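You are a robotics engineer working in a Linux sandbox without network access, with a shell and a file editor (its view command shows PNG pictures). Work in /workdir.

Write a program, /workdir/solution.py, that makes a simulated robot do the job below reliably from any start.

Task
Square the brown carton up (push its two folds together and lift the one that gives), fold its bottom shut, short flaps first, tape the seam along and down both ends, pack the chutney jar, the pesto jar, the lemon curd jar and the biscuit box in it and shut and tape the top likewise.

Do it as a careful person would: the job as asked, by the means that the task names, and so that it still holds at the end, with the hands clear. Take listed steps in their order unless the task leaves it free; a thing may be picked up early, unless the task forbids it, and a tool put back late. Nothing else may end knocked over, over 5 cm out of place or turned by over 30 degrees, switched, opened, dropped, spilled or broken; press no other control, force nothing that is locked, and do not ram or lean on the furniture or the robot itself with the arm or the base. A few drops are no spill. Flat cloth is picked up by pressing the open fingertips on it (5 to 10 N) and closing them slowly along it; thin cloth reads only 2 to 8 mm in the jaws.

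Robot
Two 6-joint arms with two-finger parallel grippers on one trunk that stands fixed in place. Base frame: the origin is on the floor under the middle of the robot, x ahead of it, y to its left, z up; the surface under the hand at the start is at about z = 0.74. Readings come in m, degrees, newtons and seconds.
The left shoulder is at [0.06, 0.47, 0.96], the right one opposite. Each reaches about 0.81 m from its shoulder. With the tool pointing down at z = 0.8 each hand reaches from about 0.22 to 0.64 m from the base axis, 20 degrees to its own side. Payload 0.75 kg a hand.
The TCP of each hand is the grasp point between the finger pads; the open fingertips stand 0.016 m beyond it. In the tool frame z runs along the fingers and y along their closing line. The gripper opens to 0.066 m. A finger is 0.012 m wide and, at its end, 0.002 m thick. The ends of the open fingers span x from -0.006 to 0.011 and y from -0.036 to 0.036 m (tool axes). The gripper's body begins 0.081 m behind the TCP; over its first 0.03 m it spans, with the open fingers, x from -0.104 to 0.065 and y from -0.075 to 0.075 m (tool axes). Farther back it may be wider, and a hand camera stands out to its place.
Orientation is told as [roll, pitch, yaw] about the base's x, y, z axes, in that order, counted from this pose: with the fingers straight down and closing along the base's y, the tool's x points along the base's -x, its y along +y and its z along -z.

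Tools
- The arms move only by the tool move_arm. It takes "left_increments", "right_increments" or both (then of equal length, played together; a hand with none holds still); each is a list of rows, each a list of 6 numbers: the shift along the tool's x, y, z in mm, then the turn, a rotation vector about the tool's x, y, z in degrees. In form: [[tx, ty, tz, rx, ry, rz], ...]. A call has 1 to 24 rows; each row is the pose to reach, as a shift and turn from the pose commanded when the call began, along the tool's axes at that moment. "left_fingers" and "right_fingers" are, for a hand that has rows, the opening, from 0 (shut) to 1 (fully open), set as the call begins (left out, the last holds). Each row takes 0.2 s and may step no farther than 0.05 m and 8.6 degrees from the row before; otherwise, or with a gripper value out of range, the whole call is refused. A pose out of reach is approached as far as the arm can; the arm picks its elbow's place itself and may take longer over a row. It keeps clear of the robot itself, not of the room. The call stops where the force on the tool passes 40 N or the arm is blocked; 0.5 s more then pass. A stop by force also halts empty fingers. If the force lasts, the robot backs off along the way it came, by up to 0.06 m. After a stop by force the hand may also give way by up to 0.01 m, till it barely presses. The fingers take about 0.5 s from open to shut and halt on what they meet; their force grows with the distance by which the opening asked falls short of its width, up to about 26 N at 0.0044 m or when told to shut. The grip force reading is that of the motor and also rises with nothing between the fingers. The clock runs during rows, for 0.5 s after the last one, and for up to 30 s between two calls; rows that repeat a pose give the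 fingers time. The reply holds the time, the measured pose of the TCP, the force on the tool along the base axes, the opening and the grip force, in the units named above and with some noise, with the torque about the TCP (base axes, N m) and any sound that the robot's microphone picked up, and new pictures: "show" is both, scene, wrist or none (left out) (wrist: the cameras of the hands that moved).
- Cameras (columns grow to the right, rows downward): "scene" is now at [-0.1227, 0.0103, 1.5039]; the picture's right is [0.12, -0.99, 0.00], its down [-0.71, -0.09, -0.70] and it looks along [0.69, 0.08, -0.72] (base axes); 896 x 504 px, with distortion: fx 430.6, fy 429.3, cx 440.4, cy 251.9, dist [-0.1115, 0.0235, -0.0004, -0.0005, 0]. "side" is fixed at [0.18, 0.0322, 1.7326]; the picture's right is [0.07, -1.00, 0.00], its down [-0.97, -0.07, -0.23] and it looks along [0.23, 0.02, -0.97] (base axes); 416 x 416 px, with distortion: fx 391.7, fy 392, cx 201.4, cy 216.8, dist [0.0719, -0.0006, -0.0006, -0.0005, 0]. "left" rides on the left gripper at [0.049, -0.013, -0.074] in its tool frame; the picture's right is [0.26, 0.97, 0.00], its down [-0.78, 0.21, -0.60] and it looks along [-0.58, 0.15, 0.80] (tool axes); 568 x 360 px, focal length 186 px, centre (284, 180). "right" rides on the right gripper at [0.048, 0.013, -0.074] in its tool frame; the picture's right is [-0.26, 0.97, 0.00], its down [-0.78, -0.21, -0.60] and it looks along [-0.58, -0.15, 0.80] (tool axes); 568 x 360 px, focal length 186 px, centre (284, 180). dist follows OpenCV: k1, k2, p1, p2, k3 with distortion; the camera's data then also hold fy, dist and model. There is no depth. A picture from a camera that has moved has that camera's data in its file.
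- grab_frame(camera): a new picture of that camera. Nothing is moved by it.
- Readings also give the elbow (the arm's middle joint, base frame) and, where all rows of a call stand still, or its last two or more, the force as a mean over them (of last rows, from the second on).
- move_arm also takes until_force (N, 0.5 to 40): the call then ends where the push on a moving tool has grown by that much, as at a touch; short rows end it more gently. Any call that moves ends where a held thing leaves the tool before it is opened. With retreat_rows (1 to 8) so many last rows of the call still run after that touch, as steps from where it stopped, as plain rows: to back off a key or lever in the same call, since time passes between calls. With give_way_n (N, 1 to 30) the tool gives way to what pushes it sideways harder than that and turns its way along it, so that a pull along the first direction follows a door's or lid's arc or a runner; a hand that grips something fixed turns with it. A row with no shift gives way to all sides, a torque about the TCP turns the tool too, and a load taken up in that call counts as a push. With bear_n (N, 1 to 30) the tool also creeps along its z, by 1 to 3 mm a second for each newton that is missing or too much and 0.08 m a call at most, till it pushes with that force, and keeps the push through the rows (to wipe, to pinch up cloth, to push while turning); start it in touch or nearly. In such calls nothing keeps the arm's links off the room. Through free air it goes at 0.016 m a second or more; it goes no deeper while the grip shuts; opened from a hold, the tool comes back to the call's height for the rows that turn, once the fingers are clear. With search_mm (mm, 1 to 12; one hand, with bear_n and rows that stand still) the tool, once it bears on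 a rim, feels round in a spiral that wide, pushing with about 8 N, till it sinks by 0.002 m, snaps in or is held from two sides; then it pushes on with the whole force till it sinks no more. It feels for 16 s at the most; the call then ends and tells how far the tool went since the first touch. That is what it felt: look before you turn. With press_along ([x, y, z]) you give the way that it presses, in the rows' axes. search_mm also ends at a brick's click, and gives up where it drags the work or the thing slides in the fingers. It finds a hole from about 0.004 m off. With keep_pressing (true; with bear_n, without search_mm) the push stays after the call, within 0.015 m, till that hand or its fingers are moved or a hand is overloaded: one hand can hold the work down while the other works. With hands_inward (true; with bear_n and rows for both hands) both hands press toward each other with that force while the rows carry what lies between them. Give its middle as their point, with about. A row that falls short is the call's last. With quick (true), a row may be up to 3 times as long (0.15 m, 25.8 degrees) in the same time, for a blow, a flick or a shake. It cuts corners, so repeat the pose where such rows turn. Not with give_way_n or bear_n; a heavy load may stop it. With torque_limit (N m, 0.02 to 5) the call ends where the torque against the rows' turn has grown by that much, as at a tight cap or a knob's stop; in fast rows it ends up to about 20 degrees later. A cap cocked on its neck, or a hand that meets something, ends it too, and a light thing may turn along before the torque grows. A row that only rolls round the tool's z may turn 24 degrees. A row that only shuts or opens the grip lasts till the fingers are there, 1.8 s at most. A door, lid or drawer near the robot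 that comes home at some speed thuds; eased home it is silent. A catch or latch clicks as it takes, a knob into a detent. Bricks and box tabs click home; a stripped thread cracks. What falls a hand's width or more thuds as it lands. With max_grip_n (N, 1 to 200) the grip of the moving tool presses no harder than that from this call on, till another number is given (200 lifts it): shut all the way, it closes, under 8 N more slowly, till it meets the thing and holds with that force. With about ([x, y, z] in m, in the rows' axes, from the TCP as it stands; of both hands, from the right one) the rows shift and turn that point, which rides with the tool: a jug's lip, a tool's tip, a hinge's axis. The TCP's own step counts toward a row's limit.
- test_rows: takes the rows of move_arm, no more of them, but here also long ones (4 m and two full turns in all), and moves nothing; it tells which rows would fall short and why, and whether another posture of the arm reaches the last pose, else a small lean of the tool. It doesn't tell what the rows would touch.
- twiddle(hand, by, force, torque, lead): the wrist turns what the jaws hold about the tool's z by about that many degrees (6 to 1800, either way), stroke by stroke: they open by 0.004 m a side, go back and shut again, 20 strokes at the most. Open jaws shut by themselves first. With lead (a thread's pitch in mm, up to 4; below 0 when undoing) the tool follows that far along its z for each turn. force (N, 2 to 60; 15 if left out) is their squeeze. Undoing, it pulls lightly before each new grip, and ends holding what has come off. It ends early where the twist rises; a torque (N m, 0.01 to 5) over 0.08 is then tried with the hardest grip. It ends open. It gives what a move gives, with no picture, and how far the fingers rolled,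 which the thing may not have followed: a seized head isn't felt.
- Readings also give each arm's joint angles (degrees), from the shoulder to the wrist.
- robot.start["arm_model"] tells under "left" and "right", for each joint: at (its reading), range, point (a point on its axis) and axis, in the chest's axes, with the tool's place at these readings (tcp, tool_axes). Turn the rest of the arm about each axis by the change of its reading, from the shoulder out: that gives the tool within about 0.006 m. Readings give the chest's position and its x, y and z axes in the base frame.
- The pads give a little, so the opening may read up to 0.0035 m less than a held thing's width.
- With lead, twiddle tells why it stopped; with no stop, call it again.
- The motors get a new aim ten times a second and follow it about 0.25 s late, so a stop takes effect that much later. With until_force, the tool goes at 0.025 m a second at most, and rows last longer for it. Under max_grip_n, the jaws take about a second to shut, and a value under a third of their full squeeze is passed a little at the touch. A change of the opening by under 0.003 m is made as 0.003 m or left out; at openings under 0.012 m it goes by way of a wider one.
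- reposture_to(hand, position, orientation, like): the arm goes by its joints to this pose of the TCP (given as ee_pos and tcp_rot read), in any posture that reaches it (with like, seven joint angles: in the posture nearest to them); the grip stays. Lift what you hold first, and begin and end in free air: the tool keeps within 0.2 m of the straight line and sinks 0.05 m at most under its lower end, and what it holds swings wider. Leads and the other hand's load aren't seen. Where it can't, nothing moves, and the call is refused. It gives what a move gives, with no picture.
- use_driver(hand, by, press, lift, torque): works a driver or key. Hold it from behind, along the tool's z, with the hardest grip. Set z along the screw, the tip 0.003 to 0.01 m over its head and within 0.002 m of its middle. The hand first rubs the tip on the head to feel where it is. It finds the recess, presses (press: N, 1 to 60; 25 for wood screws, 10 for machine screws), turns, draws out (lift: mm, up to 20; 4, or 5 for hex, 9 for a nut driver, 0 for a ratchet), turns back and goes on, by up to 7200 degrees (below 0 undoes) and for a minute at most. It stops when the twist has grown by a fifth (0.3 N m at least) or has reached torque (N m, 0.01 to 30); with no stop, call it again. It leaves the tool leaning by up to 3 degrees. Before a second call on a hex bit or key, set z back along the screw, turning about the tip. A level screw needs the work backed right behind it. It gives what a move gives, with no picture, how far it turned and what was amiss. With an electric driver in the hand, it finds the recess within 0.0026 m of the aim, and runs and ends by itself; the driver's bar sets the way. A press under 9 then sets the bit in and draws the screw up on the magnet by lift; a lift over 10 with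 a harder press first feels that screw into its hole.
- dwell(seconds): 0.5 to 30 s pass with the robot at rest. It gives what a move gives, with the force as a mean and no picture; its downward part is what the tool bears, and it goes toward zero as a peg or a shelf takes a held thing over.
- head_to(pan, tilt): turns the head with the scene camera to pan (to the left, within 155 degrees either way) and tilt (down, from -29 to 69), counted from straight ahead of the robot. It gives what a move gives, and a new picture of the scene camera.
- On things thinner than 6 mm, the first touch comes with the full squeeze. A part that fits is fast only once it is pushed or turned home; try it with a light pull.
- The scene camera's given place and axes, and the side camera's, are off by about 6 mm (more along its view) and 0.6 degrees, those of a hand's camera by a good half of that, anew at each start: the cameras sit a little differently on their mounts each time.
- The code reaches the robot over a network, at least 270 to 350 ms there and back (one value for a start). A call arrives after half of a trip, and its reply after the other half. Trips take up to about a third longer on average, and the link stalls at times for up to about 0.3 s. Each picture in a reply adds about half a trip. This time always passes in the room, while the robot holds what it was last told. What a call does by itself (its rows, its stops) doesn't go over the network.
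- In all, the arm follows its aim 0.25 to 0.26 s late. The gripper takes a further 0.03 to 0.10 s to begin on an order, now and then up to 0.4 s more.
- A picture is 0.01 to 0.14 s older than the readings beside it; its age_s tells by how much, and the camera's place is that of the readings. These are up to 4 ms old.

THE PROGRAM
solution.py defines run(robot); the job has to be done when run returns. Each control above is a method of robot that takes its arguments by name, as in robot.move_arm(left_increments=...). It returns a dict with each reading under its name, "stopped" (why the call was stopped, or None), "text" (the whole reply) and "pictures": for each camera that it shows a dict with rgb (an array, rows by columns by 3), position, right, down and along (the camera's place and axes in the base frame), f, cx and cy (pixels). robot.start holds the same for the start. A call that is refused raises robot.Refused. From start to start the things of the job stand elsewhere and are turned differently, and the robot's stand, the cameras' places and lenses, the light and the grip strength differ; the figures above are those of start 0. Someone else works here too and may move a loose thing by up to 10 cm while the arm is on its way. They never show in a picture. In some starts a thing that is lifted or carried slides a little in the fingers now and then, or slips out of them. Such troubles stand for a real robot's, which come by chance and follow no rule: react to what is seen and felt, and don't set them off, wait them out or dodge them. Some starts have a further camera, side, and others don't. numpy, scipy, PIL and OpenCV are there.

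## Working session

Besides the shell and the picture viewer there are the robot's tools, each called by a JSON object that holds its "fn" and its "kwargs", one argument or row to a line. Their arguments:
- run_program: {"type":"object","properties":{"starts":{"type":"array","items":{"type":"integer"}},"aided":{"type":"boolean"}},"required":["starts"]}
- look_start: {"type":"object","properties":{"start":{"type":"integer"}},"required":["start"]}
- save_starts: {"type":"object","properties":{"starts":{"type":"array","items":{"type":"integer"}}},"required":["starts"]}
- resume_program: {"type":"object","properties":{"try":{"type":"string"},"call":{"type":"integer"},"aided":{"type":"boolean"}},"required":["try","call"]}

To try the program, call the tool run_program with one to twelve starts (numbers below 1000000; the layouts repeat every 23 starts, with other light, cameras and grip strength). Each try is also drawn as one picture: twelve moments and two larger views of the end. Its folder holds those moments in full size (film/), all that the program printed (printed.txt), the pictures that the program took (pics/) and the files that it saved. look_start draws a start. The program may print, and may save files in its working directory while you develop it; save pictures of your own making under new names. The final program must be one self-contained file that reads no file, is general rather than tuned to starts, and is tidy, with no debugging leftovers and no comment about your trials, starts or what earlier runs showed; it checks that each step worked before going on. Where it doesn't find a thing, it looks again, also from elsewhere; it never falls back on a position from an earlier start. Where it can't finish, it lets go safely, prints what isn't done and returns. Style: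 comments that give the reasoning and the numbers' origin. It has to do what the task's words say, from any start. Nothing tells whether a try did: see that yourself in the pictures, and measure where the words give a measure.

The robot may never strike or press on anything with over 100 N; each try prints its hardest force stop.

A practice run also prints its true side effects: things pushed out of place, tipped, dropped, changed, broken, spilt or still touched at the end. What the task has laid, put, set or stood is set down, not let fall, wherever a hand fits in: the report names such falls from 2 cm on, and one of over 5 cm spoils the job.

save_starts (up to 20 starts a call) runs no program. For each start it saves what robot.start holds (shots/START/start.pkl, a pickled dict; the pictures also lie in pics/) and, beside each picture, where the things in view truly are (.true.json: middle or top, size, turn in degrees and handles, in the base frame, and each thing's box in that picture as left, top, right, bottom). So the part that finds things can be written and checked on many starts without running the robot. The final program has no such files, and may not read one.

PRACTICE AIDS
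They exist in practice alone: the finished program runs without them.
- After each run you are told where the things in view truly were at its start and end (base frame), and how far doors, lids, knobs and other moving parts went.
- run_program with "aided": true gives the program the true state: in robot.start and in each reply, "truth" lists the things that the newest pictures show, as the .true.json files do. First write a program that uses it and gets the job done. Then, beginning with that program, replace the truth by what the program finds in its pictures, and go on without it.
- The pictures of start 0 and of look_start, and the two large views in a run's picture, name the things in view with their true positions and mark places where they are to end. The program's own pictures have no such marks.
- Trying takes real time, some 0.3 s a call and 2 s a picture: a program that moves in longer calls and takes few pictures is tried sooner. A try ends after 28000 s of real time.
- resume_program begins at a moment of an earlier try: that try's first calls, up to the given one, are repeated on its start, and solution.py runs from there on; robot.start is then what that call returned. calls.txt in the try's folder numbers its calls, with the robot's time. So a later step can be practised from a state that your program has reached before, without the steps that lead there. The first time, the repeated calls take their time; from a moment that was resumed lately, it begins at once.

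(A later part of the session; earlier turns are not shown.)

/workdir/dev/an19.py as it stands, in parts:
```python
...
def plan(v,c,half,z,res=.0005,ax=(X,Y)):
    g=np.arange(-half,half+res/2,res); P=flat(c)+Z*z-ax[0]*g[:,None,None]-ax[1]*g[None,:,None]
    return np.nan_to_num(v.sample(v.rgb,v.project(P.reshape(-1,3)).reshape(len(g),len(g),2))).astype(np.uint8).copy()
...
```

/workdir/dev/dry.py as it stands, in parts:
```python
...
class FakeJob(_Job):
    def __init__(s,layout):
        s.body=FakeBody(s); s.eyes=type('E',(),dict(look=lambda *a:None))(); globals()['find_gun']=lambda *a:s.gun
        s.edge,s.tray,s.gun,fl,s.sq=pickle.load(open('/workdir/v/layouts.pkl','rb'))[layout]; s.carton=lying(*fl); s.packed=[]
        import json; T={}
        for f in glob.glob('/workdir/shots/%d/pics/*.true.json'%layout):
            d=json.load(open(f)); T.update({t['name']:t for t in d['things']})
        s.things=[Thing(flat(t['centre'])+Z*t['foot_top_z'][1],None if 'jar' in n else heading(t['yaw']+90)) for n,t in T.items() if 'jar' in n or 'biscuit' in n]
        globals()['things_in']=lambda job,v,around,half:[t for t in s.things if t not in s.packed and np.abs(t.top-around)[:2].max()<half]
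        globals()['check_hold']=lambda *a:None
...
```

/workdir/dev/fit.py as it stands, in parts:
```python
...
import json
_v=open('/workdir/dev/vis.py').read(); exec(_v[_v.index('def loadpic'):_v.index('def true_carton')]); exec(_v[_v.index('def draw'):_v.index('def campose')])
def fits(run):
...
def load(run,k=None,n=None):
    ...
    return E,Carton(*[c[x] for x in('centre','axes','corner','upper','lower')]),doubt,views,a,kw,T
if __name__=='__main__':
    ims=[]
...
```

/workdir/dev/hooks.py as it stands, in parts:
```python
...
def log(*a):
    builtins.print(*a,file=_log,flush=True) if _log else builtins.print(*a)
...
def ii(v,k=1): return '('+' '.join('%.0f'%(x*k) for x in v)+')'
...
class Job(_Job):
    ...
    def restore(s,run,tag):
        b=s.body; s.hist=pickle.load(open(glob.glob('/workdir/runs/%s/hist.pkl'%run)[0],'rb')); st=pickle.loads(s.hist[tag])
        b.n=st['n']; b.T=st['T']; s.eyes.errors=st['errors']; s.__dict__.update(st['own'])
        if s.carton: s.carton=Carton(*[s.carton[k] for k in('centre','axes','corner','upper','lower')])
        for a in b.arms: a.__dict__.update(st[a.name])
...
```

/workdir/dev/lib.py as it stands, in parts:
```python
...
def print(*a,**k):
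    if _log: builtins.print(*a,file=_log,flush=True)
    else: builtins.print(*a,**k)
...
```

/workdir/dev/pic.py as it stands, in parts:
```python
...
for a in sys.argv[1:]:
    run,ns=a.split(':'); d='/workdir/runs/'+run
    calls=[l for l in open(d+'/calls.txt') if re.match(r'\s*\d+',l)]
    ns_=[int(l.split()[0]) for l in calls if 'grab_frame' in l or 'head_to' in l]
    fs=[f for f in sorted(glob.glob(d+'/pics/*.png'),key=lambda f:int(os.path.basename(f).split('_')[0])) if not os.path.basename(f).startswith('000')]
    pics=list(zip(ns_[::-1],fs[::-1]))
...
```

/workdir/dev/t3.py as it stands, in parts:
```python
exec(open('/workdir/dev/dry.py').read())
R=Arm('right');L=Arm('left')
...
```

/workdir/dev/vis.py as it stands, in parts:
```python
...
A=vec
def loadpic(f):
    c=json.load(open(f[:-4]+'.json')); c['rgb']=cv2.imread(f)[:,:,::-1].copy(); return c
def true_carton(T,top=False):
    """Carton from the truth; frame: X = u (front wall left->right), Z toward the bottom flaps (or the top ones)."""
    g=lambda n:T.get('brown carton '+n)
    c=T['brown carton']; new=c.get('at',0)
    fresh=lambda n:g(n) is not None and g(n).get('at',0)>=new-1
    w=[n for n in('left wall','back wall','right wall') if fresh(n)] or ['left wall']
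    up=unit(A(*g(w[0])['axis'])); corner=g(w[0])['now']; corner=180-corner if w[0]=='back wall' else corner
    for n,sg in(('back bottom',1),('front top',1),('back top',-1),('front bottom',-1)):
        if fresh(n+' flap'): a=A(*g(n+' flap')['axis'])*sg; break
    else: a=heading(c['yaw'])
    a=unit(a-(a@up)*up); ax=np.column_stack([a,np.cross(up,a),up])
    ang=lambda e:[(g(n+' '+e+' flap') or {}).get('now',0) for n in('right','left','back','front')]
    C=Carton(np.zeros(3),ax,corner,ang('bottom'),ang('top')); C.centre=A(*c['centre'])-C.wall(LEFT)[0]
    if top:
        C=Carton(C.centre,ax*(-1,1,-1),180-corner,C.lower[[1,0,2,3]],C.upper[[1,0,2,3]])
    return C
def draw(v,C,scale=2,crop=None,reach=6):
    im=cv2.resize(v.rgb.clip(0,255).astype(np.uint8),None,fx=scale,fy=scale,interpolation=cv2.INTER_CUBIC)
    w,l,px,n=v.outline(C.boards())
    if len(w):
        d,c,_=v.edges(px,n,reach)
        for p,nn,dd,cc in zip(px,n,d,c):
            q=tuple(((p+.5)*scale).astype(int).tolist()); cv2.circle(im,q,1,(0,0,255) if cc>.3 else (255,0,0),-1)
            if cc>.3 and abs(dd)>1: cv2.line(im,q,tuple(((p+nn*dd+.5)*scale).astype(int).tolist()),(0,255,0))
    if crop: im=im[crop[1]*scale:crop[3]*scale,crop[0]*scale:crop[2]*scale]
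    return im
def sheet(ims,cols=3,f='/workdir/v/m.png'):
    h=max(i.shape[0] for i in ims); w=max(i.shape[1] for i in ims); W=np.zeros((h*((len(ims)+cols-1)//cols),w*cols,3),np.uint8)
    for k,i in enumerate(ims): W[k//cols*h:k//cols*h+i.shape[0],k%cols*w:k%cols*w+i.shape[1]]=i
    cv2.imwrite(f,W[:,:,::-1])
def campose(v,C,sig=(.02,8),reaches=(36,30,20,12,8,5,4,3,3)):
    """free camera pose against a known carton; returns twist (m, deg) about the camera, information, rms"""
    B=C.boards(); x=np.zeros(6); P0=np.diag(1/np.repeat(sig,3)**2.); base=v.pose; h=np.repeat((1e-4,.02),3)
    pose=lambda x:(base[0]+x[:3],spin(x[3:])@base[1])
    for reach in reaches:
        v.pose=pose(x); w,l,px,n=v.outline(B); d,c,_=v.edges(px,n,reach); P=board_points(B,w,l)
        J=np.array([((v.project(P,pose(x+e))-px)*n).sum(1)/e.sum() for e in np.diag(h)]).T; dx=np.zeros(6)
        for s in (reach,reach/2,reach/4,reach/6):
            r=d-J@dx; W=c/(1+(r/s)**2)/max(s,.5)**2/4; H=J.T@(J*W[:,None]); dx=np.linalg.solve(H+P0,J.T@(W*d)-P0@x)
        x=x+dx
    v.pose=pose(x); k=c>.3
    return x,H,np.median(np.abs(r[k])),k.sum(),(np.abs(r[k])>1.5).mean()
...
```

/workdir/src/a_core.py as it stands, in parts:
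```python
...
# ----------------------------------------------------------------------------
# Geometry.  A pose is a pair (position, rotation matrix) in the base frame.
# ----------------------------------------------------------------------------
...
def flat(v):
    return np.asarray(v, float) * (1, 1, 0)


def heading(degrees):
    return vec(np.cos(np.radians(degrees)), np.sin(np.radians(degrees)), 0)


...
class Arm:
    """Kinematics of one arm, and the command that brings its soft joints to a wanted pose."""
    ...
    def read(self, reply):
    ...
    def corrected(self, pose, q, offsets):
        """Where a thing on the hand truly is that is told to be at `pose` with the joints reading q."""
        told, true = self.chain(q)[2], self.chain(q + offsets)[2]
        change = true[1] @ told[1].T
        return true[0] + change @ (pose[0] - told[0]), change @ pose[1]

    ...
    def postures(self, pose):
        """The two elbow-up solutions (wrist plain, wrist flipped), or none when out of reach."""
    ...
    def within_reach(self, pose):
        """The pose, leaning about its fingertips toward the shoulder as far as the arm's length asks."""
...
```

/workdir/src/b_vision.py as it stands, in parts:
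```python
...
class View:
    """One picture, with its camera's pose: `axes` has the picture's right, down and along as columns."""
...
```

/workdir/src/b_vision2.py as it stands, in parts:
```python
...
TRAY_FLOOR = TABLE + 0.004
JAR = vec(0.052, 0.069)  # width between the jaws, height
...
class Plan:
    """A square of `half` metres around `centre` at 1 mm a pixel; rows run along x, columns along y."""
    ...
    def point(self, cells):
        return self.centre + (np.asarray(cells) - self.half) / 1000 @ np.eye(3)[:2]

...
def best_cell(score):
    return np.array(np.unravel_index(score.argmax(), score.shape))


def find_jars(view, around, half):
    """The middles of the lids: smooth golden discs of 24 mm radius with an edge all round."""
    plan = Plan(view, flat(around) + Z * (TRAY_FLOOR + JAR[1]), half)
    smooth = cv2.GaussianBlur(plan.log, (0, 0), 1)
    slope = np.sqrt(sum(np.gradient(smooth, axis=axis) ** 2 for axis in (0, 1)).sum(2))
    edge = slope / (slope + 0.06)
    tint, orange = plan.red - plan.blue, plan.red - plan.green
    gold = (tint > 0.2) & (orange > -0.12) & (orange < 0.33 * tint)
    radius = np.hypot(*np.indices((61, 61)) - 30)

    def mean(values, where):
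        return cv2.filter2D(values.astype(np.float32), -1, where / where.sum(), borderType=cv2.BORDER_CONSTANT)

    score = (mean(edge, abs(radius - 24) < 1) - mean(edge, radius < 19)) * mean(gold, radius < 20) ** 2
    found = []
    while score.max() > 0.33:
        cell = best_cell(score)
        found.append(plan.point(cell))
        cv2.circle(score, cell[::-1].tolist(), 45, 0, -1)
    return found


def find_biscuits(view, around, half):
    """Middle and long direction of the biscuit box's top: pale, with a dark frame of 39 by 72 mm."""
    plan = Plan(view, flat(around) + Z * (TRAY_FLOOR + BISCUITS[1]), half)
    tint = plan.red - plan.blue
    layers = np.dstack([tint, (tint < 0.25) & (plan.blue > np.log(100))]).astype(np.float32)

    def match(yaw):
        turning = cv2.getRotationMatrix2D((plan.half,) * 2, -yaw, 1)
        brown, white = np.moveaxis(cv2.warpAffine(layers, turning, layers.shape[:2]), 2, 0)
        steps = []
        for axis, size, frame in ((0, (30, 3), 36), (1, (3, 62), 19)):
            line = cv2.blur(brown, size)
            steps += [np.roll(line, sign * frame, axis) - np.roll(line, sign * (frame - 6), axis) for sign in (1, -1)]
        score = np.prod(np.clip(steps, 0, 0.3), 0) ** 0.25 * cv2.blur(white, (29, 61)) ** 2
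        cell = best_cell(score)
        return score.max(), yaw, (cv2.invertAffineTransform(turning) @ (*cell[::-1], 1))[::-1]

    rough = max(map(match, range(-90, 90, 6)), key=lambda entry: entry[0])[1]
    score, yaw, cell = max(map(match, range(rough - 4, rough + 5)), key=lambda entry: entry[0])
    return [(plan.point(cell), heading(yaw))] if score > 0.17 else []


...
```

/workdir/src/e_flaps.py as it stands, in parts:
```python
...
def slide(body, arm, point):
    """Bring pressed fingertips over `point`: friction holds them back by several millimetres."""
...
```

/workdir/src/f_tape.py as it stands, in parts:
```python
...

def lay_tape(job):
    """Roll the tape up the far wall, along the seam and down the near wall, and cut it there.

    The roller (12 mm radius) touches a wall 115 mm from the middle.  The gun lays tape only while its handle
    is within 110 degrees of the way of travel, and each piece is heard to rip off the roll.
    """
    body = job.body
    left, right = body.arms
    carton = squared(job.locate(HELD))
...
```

```bash
cd /workdir; cat > dev/view.py <<'E'
"""exec'd: getview(run, file) with that run's calibration"""
exec(open('/workdir/dev/dry.py').read())
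import json
_v=open('/workdir/dev/vis.py').read(); exec(_v[_v.index('def loadpic'):_v.index('def true_carton')]); exec(_v[_v.index('def draw'):_v.index('def campose')])
MOUNT={'left':(A(.049,-.013,-.074),np.column_stack([(.26,.97,0),(-.78,.21,-.6),(-.58,.15,.8)])),'right':(A(.048,.013,-.074),np.column_stack([(-.26,.97,0),(-.78,-.21,-.6),(-.58,-.15,.8)]))}
def state(run,tag=None):
    h=pickle.load(open('/workdir/runs/%s/hist.pkl'%run,'rb')); return pickle.loads(h[tag or list(h)[-1]])
def picfile(run,n):
    d='/workdir/runs/'+run
    ns=[int(l.split()[0]) for l in open(d+'/calls.txt') if re.match(r'\s*\d+',l) and ('grab_frame' in l or 'head_to' in l)]
    fs=[f for f in sorted(glob.glob(d+'/pics/*.png'),key=lambda f:int(os.path.basename(f).split('_')[0])) if not os.path.basename(f).startswith('000')]
    return min(zip(ns[::-1],fs[::-1]),key=lambda p:abs(p[0]-n-.4))[1]
def getview(run,f,st=None):
    st=st or state(run)
    if isinstance(f,int): f=picfile(run,f)
    elif '/' not in f: f='/workdir/runs/%s/pics/%s.png'%(run,f)
    cam=f[:-4].split('_')[-1]; pic=loadpic(f); arm=None
    if cam!='scene':
        arm=Arm(cam); m,M=MOUNT[cam]; R=Rotation.from_matrix(np.column_stack([pic['right'],pic['down'],pic['along']])@np.linalg.inv(M)).as_matrix()
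        arm.told=A(*pic['position'])-R@m,R; q=arm.postures(arm.told); arm.told_joints=q[0] if q else arm.postures(arm.within_reach(arm.told))[0]
        arm.offsets=st['errors'][cam][6:]; arm.pose=arm.corrected(arm.told,arm.told_joints,arm.offsets)
    v=View(pic,cam,arm); v.pose=v.corrected(st['errors'][cam]); return v
E
cat > dev/t.py <<'E'
exec(open('/workdir/dev/view.py').read())
src=open('/workdir/src/b_vision2.py').read().replace("found.append(plan.point(cell))","found.append((ii(plan.point(cell),1000),round(float(score.max()),2)))").replace("score.max() > 0.33","score.max() > 0.2"); exec(src)
st=state('101_start0'); mid=st['own']['tray'].mean(0); print(mid,[(n,t['centre']) for n,t in st['T'].items() if 'jar' in n or 'bisc' in n])
for f in '487 489 491 493 495'.split():
    v=getview('101_start0',f+'_left',st); print(f,find_jars(v,mid,.27),find_biscuits(v,mid,.27))
E
python3 dev/t.py
```

```text
[0.552 0.213 0.75 ] [('chutney jar', [0.684, 0.192, 0.778]), ('pesto jar', [0.605, 0.204, 0.778]), ('lemon curd jar', [0.526, 0.217, 0.778]), ('biscuit box', [0.447, 0.229, 0.774])]
487 [('(604 212 813)', 0.57), ('(682 201 813)', 0.55), ('(526 223 813)', 0.54), ('(428 409 813)', 0.34), ('(494 410 813)', 0.26)] [(array([0.448, 0.233, 0.804]), array([ 0.993, -0.122,  0.   ]))]
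489 [('(682 200 813)', 0.6), ('(604 211 813)', 0.59), ('(526 222 813)', 0.52), ('(386 390 813)', 0.31), ('(370 462 813)', 0.25), ('(502 395 813)', 0.25)] [(array([0.448, 0.233, 0.804]), array([ 0.99 , -0.139,  0.   ]))]
491 [('(682 202 813)', 0.58), ('(605 212 813)', 0.53), ('(526 221 813)', 0.21)] [(array([0.448, 0.234, 0.804]), array([ 0.99 , -0.139,  0.   ]))]
493 [('(683 200 813)', 0.63), ('(605 211 813)', 0.54), ('(516 401 813)', 0.43)] []
495 [('(606 211 813)', 0.57), ('(526 223 813)', 0.56), ('(682 200 813)', 0.49), ('(371 414 813)', 0.33), ('(482 416 813)', 0.24)] [(array([0.448, 0.233, 0.804]), array([ 0.99 , -0.139,  0.   ]))]
```

```bash
cd /workdir; for s in 0 5 10; do echo "## $s"; grep -E "^== (loosen|fold_|hold|take_gun)|FAILED" runs/101_start$s/log.txt | cut -c1-100; done; a=$(grep '== fold_short' runs/101_start10/log.txt | awk '{print $4}'); SED='s/fold_short_flaps/fs/' W=200 ./TR 101_start10 $a 999
```

```text
## 0
== loosen_short_flaps call 175 t 296
== fold_short_flaps call 196 t 332
== fold_left_flap call 230 t 370
== fold_right_flap call 266 t 404
== hold_seam call 293 t 432
== take_gun call 313 t 454
FAILED 474 Failed('a thing is no longer where it was') pack:1852 pack_next:1843 take_thing:1775
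## 5
== loosen_short_flaps call 213 t 342
== fold_short_flaps call 234 t 376
== fold_left_flap call 274 t 416
== fold_right_flap call 310 t 449
FAILED 335 Stopped('stopped in row 2 (right hand): the force on the tool passed its limit at 40 N (t
## 10
== loosen_short_flaps call 194 t 328
== fold_short_flaps call 215 t 364
FAILED 242 Stopped('stopped in row 1 (right hand): the force on the tool passed its limit at 43 N (t

217 fs:1400 r(449 -138 1020) lag(-2 0 1) F(-11 -9 -5) T (393 -99 866) yaw 161 c81 u(14 15 -2 -8)
219 fs:1400 l(293 -68 1017) lag(4 1 -0) F(-0 8 -1) T (393 -99 866) yaw 161 c81 u(14 15 -2 -8)
221 fs:1401 l(293 -68 966) lag(4 0 1) F(-0 -0 3) r(449 -139 970) lag(-2 1 1) F(10 10 2) T (393 -99 866) yaw 161 c81 u(14 15 -2 -8)
223 fs:1401 l(300 -66 965) lag(-3 -2 2) F(-2 8 -0) r(448 -140 971) lag(-0 1 0) F(11 11 3) T (393 -99 866) yaw 161 c81 u(14 15 -2 -8)
225 fs:1404 l(321 -74 959) lag(-3 -1 -1) F(-6 10 2) r(430 -132 963) lag(-1 0 2) F(11 5 0) T (398 -104 866) yaw 160 c78 u(26 30 -3 -8)
227 fs:1404 l(330 -83 951) lag(3 3 -7) F(-6 10 7) r(416 -128 953) lag(-3 3 1) F(12 8 4) T (397 -108 866) yaw 159 c78 u(42 46 -7 -9)
229 fs:1404 l(335 -89 945) lag(6 5 -14) F(-9 10 12) r(409 -127 945) lag(-5 5 -3) F(12 4 7) T (397 -110 866) yaw 159 c79 u(53 56 -12 -14)
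231 fs:1404 l(336 -92 941) lag(8 7 -25) F(-7 6 22) r(405 -126 937) lag(-7 6 -9) F(6 2 11) T (396 -112 866) yaw 159 c79 u(60 64 -16 -20)
233 fs:1404 l(344 -90 937) lag(1 4 -26) F(-6 5 25) r(406 -124 928) lag(-9 5 -13) F(1 -3 22) T (400 -110 866) yaw 159 c81 u(66 74 -16 -26)
235 fs:1409 l(344 -90 936) lag(1 5 -29) F(-6 6 28) r(406 -124 926) lag(-9 5 -16) F(1 -2 28) g64.7 T (400 -110 866) yaw 159 c81 u(68 75 -17 -28)
237 fs:1409 l(344 -90 935) lag(1 5 -33) F(-8 6 31) r(407 -125 925) lag(-9 5 -19) F(-0 -3 32) g63.8 T (400 -110 866) yaw 159 c81 u(69 76 -18 -30)
239 fs:1409 l(345 -91 934) lag(-0 5 -36) F(-7 8 34) r(407 -124 924) lag(-10 5 -22) F(-1 -4 37) g63.8 T (401 -110 866) yaw 159 c82 u(70 76 -19 -31)
241 fs:1409 l(349 -89 934) lag(-4 4 -41) F(-1 1 3) r(411 -127 925) lag(-13 7 -27) F(0 -1 1) T (406 -111 866) yaw 160 c84 u(71 76 -10 -16)
```

```bash
cd /workdir; for s in 0 5; do a=$(grep '== fold_short' runs/101_start$s/log.txt | head -1| awk '{print $4}'); b=$(grep '== fold_right' runs/101_start$s/log.txt | head -1| awk '{print $4}'); echo "## $s"; SED='s/fold_short_flaps/fs/; s/fold_left_flap/fl/' W=190 ./TR 101_start$s $a $b; done
```

```text
## 0

198 fs:1400 r(418 -108 1022) lag(-1 0 -1) F(-7 -7 -4) T (354 -71 866) yaw 158 c81 u(15 14 -3 -3)
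200 fs:1400 l(260 -33 1017) lag(4 2 0) F(0 4 -0) T (354 -71 866) yaw 158 c81 u(15 14 -3 -3)
202 fs:1401 l(261 -33 966) lag(3 1 1) F(-0 -0 2) r(419 -109 971) lag(-2 1 0) F(10 8 2) T (354 -71 866) yaw 158 c81 u(15 14 -3 -3)
204 fs:1401 l(266 -30 966) lag(-2 -1 2) F(0 -0 1) r(417 -108 971) lag(-1 1 0) F(10 10 2) T (354 -71 866) yaw 158 c81 u(15 14 -3 -3)
206 fs:1404 l(288 -39 959) lag(-1 -2 -1) F(-5 9 1) r(395 -99 964) lag(0 0 2) F(12 10 3) T (356 -75 866) yaw 157 c80 u(29 29 -3 -3)
208 fs:1404 l(299 -48 948) lag(2 2 -3) F(-6 10 7) r(384 -97 955) lag(-3 4 -1) F(12 7 4) T (355 -78 866) yaw 157 c81 u(49 44 -7 -6)
210 fs:1404 l(302 -53 942) lag(7 3 -11) F(-8 11 14) r(376 -94 946) lag(-5 4 -4) F(8 5 7) T (354 -80 866) yaw 157 c81 u(59 56 -11 -10)
212 fs:1404 l(315 -50 920) lag(-1 -0 -4) F(-1 -3 7) r(371 -93 931) lag(-4 5 -3) F(7 3 4) T (356 -78 866) yaw 154 c87 u(98 75 -3 -7)
214 fs:1404 l(318 -47 907) lag(-5 -4 4) F(-0 0 7) r(365 -89 914) lag(-1 2 2) F(2 1 6) T (356 -77 866) yaw 154 c88 u(109 92 -3 -7)
217 fs:1411 r(357 -91 914) lag(-1 1 1) F(8 8 3) T (348 -77 866) yaw 153 c88 u(108 91 -3 -7)
219 fs:1411 r(356 -91 914) lag(-1 1 1) F(7 8 2) T (349 -78 866) yaw 153 c88 u(108 91 -3 -7)
221 fs:1411 r(356 -92 914) lag(-0 1 1) F(7 6 1) T (349 -78 866) yaw 153 c88 u(109 91 -3 -7)
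223 fs:1412 l(239 -21 1019) lag(-0 -0 2) F(-0 -2 -3) T (349 -78 866) yaw 153 c88 u(88 91 -3 -7)
225 fs:1413 r(356 -92 914) lag(-0 1 -2) F(3 3 6) T (349 -78 866) yaw 153 c88 u(88 92 -3 -7)
227 fs:1414 l(238 97 1060) lag(1 1 1) F(1 -7 1) T (348 -78 866) yaw 153 c88 u(88 92 -3 -7)
229 fs:1415 l(299 270 1066) lag(-1 -0 -0) F(0 -1 -4) T (348 -78 866) yaw 153 c88 u(89 92 -3 -7)
232 fl:1432 l(417 55 1017) lag(1 -3 2) F(-8 5 1) T (348 -79 866) yaw 153 c88 u(89 92 -3 -7)
234 fl:1433 l(404 25 968) lag(1 -0 1) F(2 -1 2) T (348 -79 866) yaw 153 c88 u(89 92 -3 -7)
236 fl:1433 l(404 25 966) lag(1 0 3) F(-4 3 2) T (348 -79 866) yaw 153 c88 u(89 93 -3 -7)
238 fl:1435 l(392 9 970) lag(7 7 2) F(-3 3 -2) T (348 -79 866) yaw 153 c88 u(89 93 -3 -7)
240 fl:1435 l(388 -3 974) lag(5 4 3) F(-2 3 -3) T (348 -79 866) yaw 153 c88 u(89 93 -3 -2)
242 fl:1435 l(387 -9 975) lag(2 -0 3) F(-6 8 -0) T (348 -78 867) yaw 153 c88 u(89 93 -3 3)
244 fl:1435 l(384 -17 974) lag(-1 -1 2) F(-6 8 1) T (348 -80 866) yaw 153 tilt 1 c88 u(89 93 -3 11)
246 fl:1435 l(382 -25 972) lag(-4 -3 1) F(-8 11 4) T (349 -81 866) yaw 153 c87 u(88 93 -3 18)
248 fl:1435 l(379 -33 969) lag(-5 -4 -1) F(-7 12 4) T (348 -81 866) yaw 152 c87 u(89 93 -3 27)
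250 fl:1435 l(375 -41 963) lag(-4 -3 -1) F(-7 12 5) T (348 -81 866) yaw 152 c87 u(89 93 -3 39)
252 fl:1435 l(372 -47 957) lag(-4 -3 -1) F(-7 12 6) T (348 -81 866) yaw 152 c87 u(89 93 -3 48)
255 fl:1439 r(347 -109 1013) lag(0 0 -0) F(1 1 -4) T (346 -86 866) yaw 152 c87 u(84 89 -3 46)
257 fl:1441 l(368 -55 956) lag(-2 -1 -9) F(1 2 4) T (344 -89 866) yaw 152 c87 u(85 89 -3 49)
259 fl:1441 l(365 -63 947) lag(-2 2 -12) F(-2 5 5) T (344 -90 866) yaw 152 c87 u(86 89 -3 61)
261 fl:1441 l(363 -65 920) lag(-2 1 -2) F(-5 7 7) T (346 -86 866) yaw 152 c87 u(90 90 -3 90)
263 fl:1441 l(362 -68 920) lag(-0 3 -9) F(4 -3 15) T (345 -88 866) yaw 152 c87 u(90 90 -3 90)
265 fl:1442 l(362 -68 920) lag(-0 3 -11) F(6 -6 18) T (345 -88 866) yaw 152 c87 u(90 90 -3 90)
## 5

236 fs:1400 r(428 -112 1021) lag(-1 -1 -0) F(-9 -8 -6) T (361 -78 866) yaw 161 c81 u(14 14 -2 -6)
238 fs:1400 l(266 -46 1017) lag(3 2 0) F(-1 8 -1) T (361 -78 866) yaw 161 c81 u(14 14 -2 -6)
240 fs:1401 l(267 -44 966) lag(3 1 2) F(-0 -1 3) r(430 -113 974) lag(-2 -0 -3) F(8 8 3) T (361 -78 866) yaw 161 c81 u(14 14 -2 -6)
242 fs:1401 l(268 -43 964) lag(1 -0 3) F(0 -5 -1) r(426 -112 969) lag(1 -1 2) F(10 12 2) T (361 -78 866) yaw 161 c81 u(14 14 -2 -6)
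244 fs:1404 l(294 -52 959) lag(-1 -0 -1) F(-5 9 2) r(403 -107 961) lag(2 1 5) F(5 0 -3) T (363 -83 867) yaw 159 c81 u(28 28 -2 -6)
246 fs:1404 l(305 -60 950) lag(4 3 -5) F(-6 10 6) r(391 -103 953) lag(-2 3 1) F(12 7 3) T (362 -85 866) yaw 159 c81 u(46 44 -6 -6)
248 fs:1404 l(309 -66 944) lag(8 6 -12) F(-9 13 13) r(384 -101 944) lag(-4 4 -2) F(8 5 6) T (361 -88 866) yaw 159 c81 u(58 55 -11 -10)
250 fs:1404 l(315 -67 938) lag(5 5 -22) F(-5 2 21) r(381 -101 932) lag(-6 6 -3) F(6 4 8) T (366 -89 866) yaw 159 c84 u(68 70 -10 -12)
252 fs:1404 l(325 -59 910) lag(-4 -2 1) F(2 -1 6) r(378 -100 912) lag(-5 5 3) F(1 -2 4) T (364 -85 866) yaw 158 c87 u(110 92 -2 -10)
255 fs:1411 r(363 -97 912) lag(-1 2 3) F(8 8 3) T (356 -84 866) yaw 157 c88 u(109 91 -2 -10)
257 fs:1411 r(363 -98 912) lag(2 -1 4) F(6 8 3) T (356 -84 866) yaw 157 c88 u(109 92 -2 -10)
259 fs:1411 r(362 -99 912) lag(6 -2 3) F(6 10 3) T (356 -85 866) yaw 157 c88 u(110 92 -2 -10)
261 fs:1411 r(366 -99 914) lag(6 -4 1) F(-6 -4 1) T (356 -85 866) yaw 157 c88 u(110 89 -2 -10)
263 fs:1411 r(366 -99 915) lag(5 -5 1) F(3 6 2) T (356 -85 866) yaw 157 c88 u(110 89 -2 -10)
265 fs:1411 r(366 -99 915) lag(2 -1 1) F(5 5 1) T (356 -85 866) yaw 157 c88 u(111 89 -2 -10)
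267 fs:1412 l(244 -33 1023) lag(1 -2 -2) F(2 -1 -3) T (356 -85 866) yaw 157 c88 u(76 89 -2 -10)
269 fs:1413 r(366 -101 910) lag(2 0 3) F(6 6 6) g64.8 T (356 -85 866) yaw 157 c88 u(80 95 -2 -10)
271 fs:1414 l(247 83 1060) lag(-2 2 1) F(1 -7 0) T (354 -86 866) yaw 157 c88 u(80 95 -2 -10)
273 fs:1415 l(300 270 1066) lag(-2 -0 -0) F(2 -1 -3) T (354 -86 866) yaw 157 c88 u(80 95 -2 -10)
276 fl:1432 l(422 49 1018) lag(-1 -2 0) F(-7 5 0) T (354 -86 866) yaw 157 c88 u(80 95 -2 -10)
278 fl:1433 l(408 22 966) lag(0 -2 2) F(1 -0 2) T (354 -87 866) yaw 157 c88 u(80 95 -2 -10)
280 fl:1433 l(409 21 965) lag(-0 -2 3) F(-7 4 2) T (354 -87 866) yaw 157 c88 u(80 95 -2 -10)
282 fl:1435 l(396 1 969) lag(8 6 3) F(-2 3 -2) T (354 -87 866) yaw 157 c88 u(80 95 -2 -10)
284 fl:1435 l(392 -12 976) lag(5 5 1) F(-6 7 2) T (354 -87 866) yaw 157 c88 u(80 95 -2 -4)
286 fl:1435 l(391 -20 976) lag(2 3 1) F(-7 7 1) T (354 -88 867) yaw 156 c88 u(80 95 -2 2)
288 fl:1435 l(389 -28 975) lag(0 1 1) F(-7 9 1) T (355 -89 866) yaw 156 c88 u(80 95 -2 10)
290 fl:1435 l(387 -36 974) lag(-2 -1 -1) F(-7 10 3) T (355 -90 866) yaw 156 c88 u(80 94 -2 18)
292 fl:1435 l(384 -45 971) lag(-3 -1 -3) F(-6 10 5) T (355 -90 866) yaw 155 c87 u(80 94 -2 27)
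294 fl:1435 l(383 -51 969) lag(-5 -2 -7) F(-7 11 7) T (355 -95 866) yaw 155 c87 u(80 94 -2 29)
296 fl:1435 l(385 -56 965) lag(-9 -3 -9) F(-4 10 9) T (353 -99 866) yaw 154 c87 u(80 94 -2 30)
299 fl:1439 r(357 -119 1014) lag(3 -0 -2) F(0 1 -4) T (337 -131 866) yaw 158 c90 u(70 74 -2 8)
301 fl:1441 l(368 -69 941) lag(5 4 6) F(6 -4 -4) T (335 -139 866) yaw 158 c90 u(69 73 -2 8)
303 fl:1441 l(367 -73 932) lag(3 2 3) F(-4 5 -0) T (334 -143 866) yaw 157 c90 u(69 73 -2 8)
305 fl:1441 l(369 -72 911) lag(0 -1 7) F(-7 8 1) T (333 -144 866) yaw 157 c90 u(69 73 -2 8)
307 fl:1441 l(369 -71 902) lag(0 -2 9) F(1 -1 3) T (333 -144 866) yaw 157 c90 u(69 73 -2 8)
309 fl:1442 l(367 -70 893) lag(2 -3 15) F(1 -1 4) T (333 -144 866) yaw 157 c90 u(69 73 -2 8)
```

```bash
cd /workdir; a=$(grep '== lay_tape' runs/101_start0/log.txt | head -1| awk '{print $4}'); b=$(grep '== return_gun' runs/101_start0/log.txt | head -1| awk '{print $4}'); SED='s/lay_tape//; s/ u\([^)]*\)//; s/ yaw / y/; s/ r\([^)]*\)//' W=190 ./TR 101_start0 $a $b | grep -v ' l(' ; sed -n '/== lay_tape/,/== return_gun/p' runs/101_start0/log.txt | cut -c1-110; grep -h 'T (' runs/101_start{0,5,10}/log.txt | grep -E 'fold_short|set_down' | cut -c1-150;  grep -A1 'bend_square:12[0-9][0-9] l.*r(' runs/101_start10/trace.txt | cut -c1-170 | tail -14
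```

```text
323 take_gun:1538 lag(-1 0 4) F(2 0 -9) g21.6
325 :1584 lag(1 1 3) F(-11 -2 -9) g21.6 T (347 -84 866) y152 c87 | roller(-199 39 64) read(-198 40 63) goal(-199 37 66) phi 104 103 103 tool(-1 1 -1) seat 49.9 -9.9
327 :1585 lag(2 1 2) F(1 0 -2) g21.6 T (347 -84 866) y152 c87 | roller(-149 -2 -40) read(-146 2 -41) goal(-145 -3 -38) phi 105 105 105 tool(-2 3 -4) seat 50.9 -10.3
329 :1585 lag(-0 0 4) F(-10 -4 -6) g21.6 T (347 -84 866) y152 c87 | roller(-147 -6 -40) read(-144 -1 -41) goal(-145 -3 -38) phi 106 105 105 tool(-2 3 -5) seat 51.1 -10.2
331 :1586 lag(-1 -1 4) F(15 4 -2) g21.6 T (347 -84 866) y152 c87 | roller(-130 -6 -41) read(-126 -2 -41) goal(-128 -2 -38) phi 106 106 105 tool(-1 4 -4) seat 51.0 -10.4
333 :1586 lag(0 -0 1) F(14 4 -2) g21.6 T (347 -84 866) y152 c87 | roller(-131 -8 -37) read(-128 -3 -39) goal(-128 -2 -38) phi 106 105 105 tool(-2 3 -4) seat 50.8 -10.3
335 :1587 lag(-1 1 2) F(17 2 -3) g22.1 T (347 -84 866) y152 c87 | roller(-117 -7 -43) read(-105 -2 -40) goal(-104 -2 -38) phi 103 105 105 tool(0 12 -5) seat 50.7 -13.0
337 :1588 lag(14 -15 1) F(-12 -3 -10) g21.8 T (347 -84 866) y152 c87 | roller(-83 -10 24) read(-77 -7 25) goal(-104 -2 22) phi 107 107 105 tool(-1 6 -3) seat 50.3 -11.0
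339 :1589 lag(-1 1 4) F(13 5 1) g21.8 T (347 -84 866) y152 c87 | roller(-95 -2 18) read(-90 1 19) goal(-90 -2 22) phi 100 100 100 tool(-0 6 -3) seat 50.0 -11.2
341 :1590 lag(-0 4 -6) F(6 2 4) g21.8 T (347 -84 866) y152 c87 | roller(-96 -0 14) read(-93 -2 14) goal(-90 -2 8) phi 100 100 100 tool(-1 3 2) seat 48.7 -10.3
343 :1591 lag(-1 3 -4) F(7 3 7) g21.6 T (347 -84 866) y152 c87 | roller(-7 2 14) read(-6 -0 12) goal(-5 -0 8) phi 102 100 100 tool(-2 -0 2) seat 48.5 -9.4
355 :1601 lag(-148 78 -40) F(4 5 8) g21.8 T (346 -87 866) y152 c87 | roller(37 -1 13) read(35 -4 14) goal(96 -1 8) phi 81 79 47 tool(-0 -2 3) seat 48.2 -9.2
357 :1601 lag(-47 23 -19) F(1 -4 2) g21.8 T (346 -88 866) y152 c87 | roller(65 1 12) read(69 -5 12) goal(96 -2 8) phi 55 55 47 tool(2 3 5) seat 47.0 -11.6
359 :1601 lag(-0 0 -1) F(1 -6 1) g21.8 T (346 -88 866) y152 c87 | roller(88 4 12) read(93 -1 11) goal(96 -2 8) phi 45 46 47 tool(2 4 5) seat 47.0 -11.9
361 :1602 lag(2 1 5) F(3 -9 -5) g21.6 T (346 -88 866) y152 c87 | roller(137 6 -4) read(136 3 0) goal(131 -1 10) phi 36 35 33 tool(2 -3 4) seat 47.3 -10.0
363 :1603 lag(2 1 4) F(3 -10 -4) g21.6 T (346 -88 866) y152 c87 | roller(140 5 -17) read(140 1 -12) goal(136 -1 -4) phi 18 17 16 tool(1 -6 3) seat 47.2 -9.9
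365 :1604 lag(1 1 6) F(-7 13 -6) g21.8 T (346 -88 866) y152 c87 | roller(118 6 -26) read(115 0 -17) goal(112 -2 -8) phi 19 17 16 tool(-0 -10 5) seat 46.9 -8.5
367 :1607 lag(1 1 2) F(-4 2 -0) g21.8 T (346 -88 866) y152 c87 | roller(118 4 -31) read(114 0 -20) goal(112 -2 -14) phi 20 17 16 tool(0 -12 2) seat 47.6 -8.1
369 :1607 lag(0 1 4) F(-4 3 -0) g21.8 T (346 -88 866) y152 c87 | roller(118 5 -38) read(114 0 -28) goal(112 -2 -20) phi 20 17 16 tool(-0 -12 4) seat 47.2 -8.1
371 :1607 lag(0 1 4) F(-5 1 -1) g21.8 T (347 -89 866) y153 c87 | roller(118 3 -43) read(115 -1 -34) goal(113 -3 -26) phi 19 17 16 tool(-0 -10 2) seat 47.6 -8.6
373 :1607 lag(0 1 4) F(-4 3 -1) g21.8 T (347 -89 866) y153 c87 | roller(119 5 -50) read(115 -1 -40) goal(113 -3 -32) phi 20 17 16 tool(-1 -12 4) seat 46.8 -8.1
375 :1608 lag(3 -2 18) F(-3 12 -5) g22.5 T (347 -89 866) y153 c88 | roller(123 3 -54) read(108 2 -45) goal(117 -3 -34) phi 57 51 55 tool(-2 -18 1) seat 48.2 -4.9
377 :1608 lag(-7 4 7) F(-2 10 -5) g22.5 T (347 -89 866) y153 c88 | roller(125 0 -48) read(109 1 -41) goal(117 -3 -34) phi 61 55 55 tool(-3 -17 0) seat 48.7 -5.1
379 :1609 lag(2 -1 4) F(1 3 -8) g22.7 T (347 -89 866) y153 c88 | roller(165 -1 50) read(150 -1 56) goal(147 -3 60) phi 66 60 60 tool(-3 -16 -0) seat 48.7 -5.1
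381 :1610 lag(1 -0 5) F(-2 5 -2) g22.5 T (347 -89 866) y153 c88 | roller(164 150 98) read(149 149 104) goal(146 147 110) phi 66 61 60 tool(-2 -15 1) seat 48.6 -5.3
== lay_tape call 323 t 478
#324 lay_tape:1576 sh(99) T (347 -84 866) yaw 152 tilt 0 c87 u(90 90 90 90) | d(7 -4 -4) r(0 0 1) c0 u(0 -8 -0
  [335] heard: rip
  [337] heard: rip
  [341] heard: rip
  [343] heard: rip, rip, rip
  [355] heard: rip, rip, rip
  [357] heard: rip, rip
  [359] heard: rip
  [365] heard: rip
  [371] heard: rip
  [375] heard: snap
== return_gun call 386 t 583
#169 set_down:1264 sh(92) T (357 -72 883) yaw 159 tilt 4 c83 u(0 -2 -4 -3) | d(7 1 -1) r(-0 0 1) c-1 u(0 1 4 1)
#175 set_down:1269 sh(98) T (349 -70 866) yaw 158 tilt 0 c82 u(0 -1 -1 -3) | d(7 1 -1) r(-0 0 1) c-0 u(-1 -0 -0 1)
#197 fold_short_flaps:1387 sh(97) T (354 -71 866) yaw 158 tilt 0 c81 u(15 14 -3 -3) | d(8 1 -2) r(-0 0 1) c-0 u(3 2 13 1)
#216 fold_short_flaps:1410 sh(94) T (356 -77 866) yaw 154 tilt 0 c88 u(109 93 -3 -7) | d(7 1 -2) r(-0 0 1) c-0 u(-19 -3 -0 1)
#207 set_down:1264 sh(90) T (358 -74 883) yaw 160 tilt 5 c84 u(0 -1 -5 -5) | d(5 1 2) r(-0 -1 0) c-0 u(0 1 4 1)
#213 set_down:1269 sh(91) T (350 -73 866) yaw 160 tilt 0 c83 u(0 -1 -2 -6) | d(9 0 -1) r(-0 -0 0) c-1 u(-1 -5 7 1)
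#235 fold_short_flaps:1387 sh(85) T (361 -78 866) yaw 161 tilt 0 c81 u(14 14 -2 -6) | d(8 0 -2) r(-0 -0 1) c-0 u(4 1 19 -0)
#254 fold_short_flaps:1410 sh(75) T (364 -85 866) yaw 158 tilt 0 c87 u(110 92 -2 -10) | d(9 1 -2) r(-0 0 0) c0 u(-20 -2 19 0)
#187 set_down:1264 sh(77) T (378 -102 875) yaw 160 tilt 4 c84 u(0 -1 -3 -8) | d(-8 0 7) r(-1 -1 0) c-4 u(0 2 2 3)
#194 set_down:1269 sh(86) T (387 -95 866) yaw 160 tilt 0 c84 u(0 -1 -0 -8) | d(0 -2 -1) r(-0 -0 0) c-1 u(0 -7 -1 1)
#216 fold_short_flaps:1387 sh(89) T (393 -99 866) yaw 161 tilt 0 c81 u(14 15 -2 -8) | d(-0 -3 -2) r(-0 -1 -1) c-0 u(4 3 1 -1)
167 bend_square:1253 l(330 -25 966) lag(-4 -2 2) F(9 -16 3) g2.5 q5 94 r(327 -219 969) lag(-0 1 0) F(-6 -6 -4) g2.5 q5 77
      T (323 -128 879) yaw -134 tilt 1 c54 u(0 -1 -4 -3)
169 bend_square:1253 l(336 0 962) lag(-6 -5 5) F(7 -9 -1) g3.1 q5 63 r(345 -179 969) lag(0 -0 -0) F(-7 -7 -3) g2.5 q5 77
      T (334 -96 878) yaw -153 tilt 3 c83 u(0 -1 -6 -10)
171 bend_square:1253 l(328 5 953) lag(-5 -5 7) F(7 -8 -4) g3.4 q5 36 r(356 -159 969) lag(-2 2 0) F(-6 -7 -1) g2.8 q5 77
      T (335 -90 876) yaw -170 tilt 5 c110 u(0 -1 -7 -27)
173 bend_square:1253 l(314 -15 947) lag(-13 -11 9) F(1 8 1) g3.9 q5 26 r(384 -141 968) lag(-7 12 1) F(-8 -14 0) g3.6 q5 80
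      T (342 -99 875) yaw -173 tilt 9 c135 u(0 -1 -6 -35)
175 bend_square:1253 l(325 -7 962) lag(-2 -2 2) F(-4 8 -2) g2.8 q5 51 r(360 -158 968) lag(-4 4 1) F(7 5 1) g2.5 q5 76
      T (332 -91 878) yaw -175 tilt 3 c120 u(0 -1 -5 -24)
177 bend_square:1253 l(334 -7 969) lag(-2 -3 -0) F(-7 14 -2) g2.5 q5 99 r(335 -161 965) lag(-6 5 3) F(8 4 -0) g2.5 q5 74
      T (323 -81 878) yaw -173 tilt 2 c104 u(0 -1 -3 -0)
```

```bash
cd /workdir
cat > dev/t.py <<'E'
exec(open('/workdir/dev/view.py').read())
st=state('101_start0'); mid=st['own']['tray'].mean(0); ims=[]
for f in '487 489 491 493 495'.split():
    v=getview('101_start0',f+'_left',st); p=Plan(v,flat(mid+A(.03,.08,0))+Z*.813,.18); ims.append((np.exp(p.log)-6).clip(0,255).astype(np.uint8))
    print(f,[ (np.exp(p.log[tuple(np.round((A(*c)-p.centre[:2])*1000+180).astype(int))])-6).round() for c in((.526,.222),(.605,.211),(.682,.2),(.5,.44))])
sheet(ims,5)
E
python3 dev/t.py
```

```text
487 [array([197., 169.,  77.], dtype=float32), array([141., 116.,  48.], dtype=float32), array([142., 117.,  49.], dtype=float32), array([204., 177.,  79.], dtype=float32)]
489 [array([219., 194.,  96.], dtype=float32), array([138., 115.,  46.], dtype=float32), array([140., 116.,  47.], dtype=float32), array([191., 166.,  72.], dtype=float32)]
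491 [array([227., 246., 195.], dtype=float32), array([144., 120.,  50.], dtype=float32), array([141., 115.,  46.], dtype=float32), array([0., 0., 0.], dtype=float32)]
493 [array([234., 253., 236.], dtype=float32), array([154., 129.,  55.], dtype=float32), array([144., 119.,  50.], dtype=float32), array([0., 0., 0.], dtype=float32)]
495 [array([147., 122.,  52.], dtype=float32), array([143., 118.,  49.], dtype=float32), array([134., 110.,  45.], dtype=float32), array([189., 164.,  72.], dtype=float32)]
```

View /workdir/v/m.png

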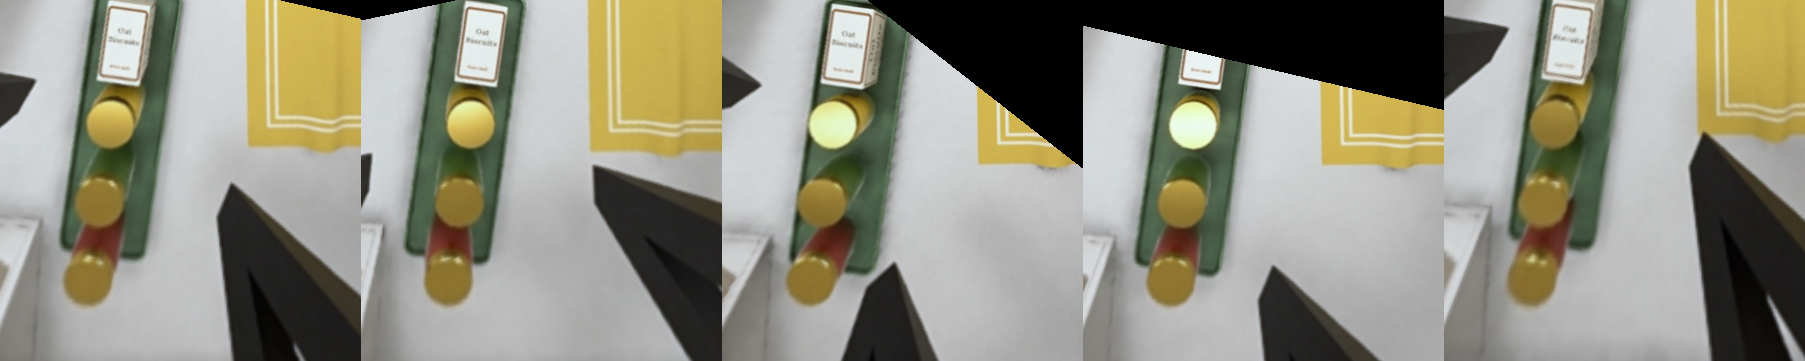

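```bash
cd /workdir; python3 - <<'E'
s=open('src/b_vision2.py').read()
a=s.index('def find_jars'); b=s.index('def find_biscuits')
s=s[:a]+'''def find_jars(view, around, half):
    """The middles of the lids: even discs of 24 mm radius, golden or glaring, with an edge all round."""
    plan = Plan(view, flat(around) + Z * (TRAY_FLOOR + JAR[1]), half)
    smooth = cv2.GaussianBlur(plan.log, (0, 0), 1)

    def step(way, inner, outer):
        ends = [cv2.warpAffine(smooth, np.column_stack([np.eye(2), way[:2] * radius]), smooth.shape[:2])
                for radius in (inner, outer)]
        change = np.linalg.norm(ends[1] - ends[0], axis=2)
        return change / (change + 0.2)

    ways = [heading(angle) for angle in range(0, 360, 15)]
    edges = np.sort([step(way, 22, 26) for way in ways], axis=0)
    rough = np.mean([step(way, 14, 18) for way in ways[::2]], axis=0)
    tint, orange = plan.red - plan.blue, plan.red - plan.green
    gold = (tint > 0.2) & (orange > -0.12) & (orange < 0.33 * tint) | (plan.green > np.log(225))
    score = (edges.mean(0) + edges[:8].mean(0) - rough) / 2 * cv2.blur(gold.astype(np.float32), (31, 31)) ** 2
    found = []
    while score.max() > 0.33:
        cell = best_cell(score)
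        found.append(plan.point(cell))
        cv2.circle(score, cell[::-1].tolist(), 45, 0, -1)
    return found


'''+s[b:]
open('src/b_vision2.py','w').write(s)
E
cat > dev/t4.py <<'E'
"""lid finder scores: true lids vs best false"""
exec(open('/workdir/dev/view.py').read())
src=open('/workdir/src/b_vision2.py').read().replace("found.append(plan.point(cell))","found.append((plan.point(cell),float(score.max())))"); src=re.sub(r"while score.max\(\) > [0-9.]+","while score.max() > 0.1",src); exec(src)
def rate(v,T,mid,tol):
    J=[A(*t['centre']) for n,t in T.items() if 'jar' in n]; F=find_jars(v,mid,.27); ok=lambda p,j:np.linalg.norm((p-j)[:2])<tol
    return ' '.join('%2.0f'%(100*max([s for p,s in F if ok(p,j)]+[0])) for j in J)+' f%2.0f'%(100*max([s for p,s in F if not any(ok(p,j) for j in J)]+[0]))
if __name__=='__main__':
  st=state('101_start0'); mid=st['own']['tray'].mean(0); t0=_time.time()
  print([rate(getview('101_start0',f+'_left',st),st['T'],mid,.02) for f in '487 489 491 493 495'.split()],_time.time()-t0)
  for l in range(23):
    T={}
    for f in glob.glob('/workdir/shots/%d/pics/*.true.json'%l): T.update({t['name']:t for t in json.load(open(f))['things']})
    mid=np.mean([t['centre'] for n,t in T.items() if 'jar' in n],0)
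    print(l,[rate(View(loadpic('/workdir/shots/%d/pics/000_%s.png'%(l,c)),c),T,mid,.045) for c in('scene','left')],end='\n' if l%2 else '   ')
E
python3 dev/t4.py
```

```text
['57 58 67 f31', '60 64 71 f33', '60 61 74 f27', '65 65 77 f31', '51 51 62 f26'] 1.7637169361114502
0 ['53 46 46 f25', '57 50 59 f36']   1 ['46 46 45 f22', '63 10 51 f20']
2 ['54 46 31 f28', '54 48 43 f24']   3 ['55 61 64 f25', '55 64 51 f24']
4 ['56 54 57 f29', '59 47 60 f24']   5 ['25 41 44 f23', '57 51 59 f19']
6 ['46 49 50 f27', '49 39 51 f21']   7 ['46 47 41 f25', ' 0  0  0 f26']
8 ['51 49 43 f23', ' 0  0  0 f20']   9 ['51 50 42 f22', ' 0  0  0 f 0']
10 ['54 48 49 f26', ' 0  0  0 f 0']   11 ['60 57 62 f24', '65 68 58 f28']
12 ['56 48 44 f29', '42 42 43 f23']   13 ['43 40 46 f20', '46 47 57 f29']
14 ['47 49 45 f34', '63 60 53 f25']   15 ['46 44 40 f32', '57 62 58 f26']
16 ['26 31 47 f21', '47 48 57 f27']   17 ['44 46 43 f29', '65 61 54 f23']
18 ['55 56 62 f21', ' 0  0  0 f21']   19 ['57 51 56 f21', ' 0  0  0 f 0']
20 ['43 47 48 f22', '51 48 55 f24']   21 ['45 42 47 f33', '61 63 59 f36']
22 ['49 46 43 f21', '59 54 45 f25']   
```

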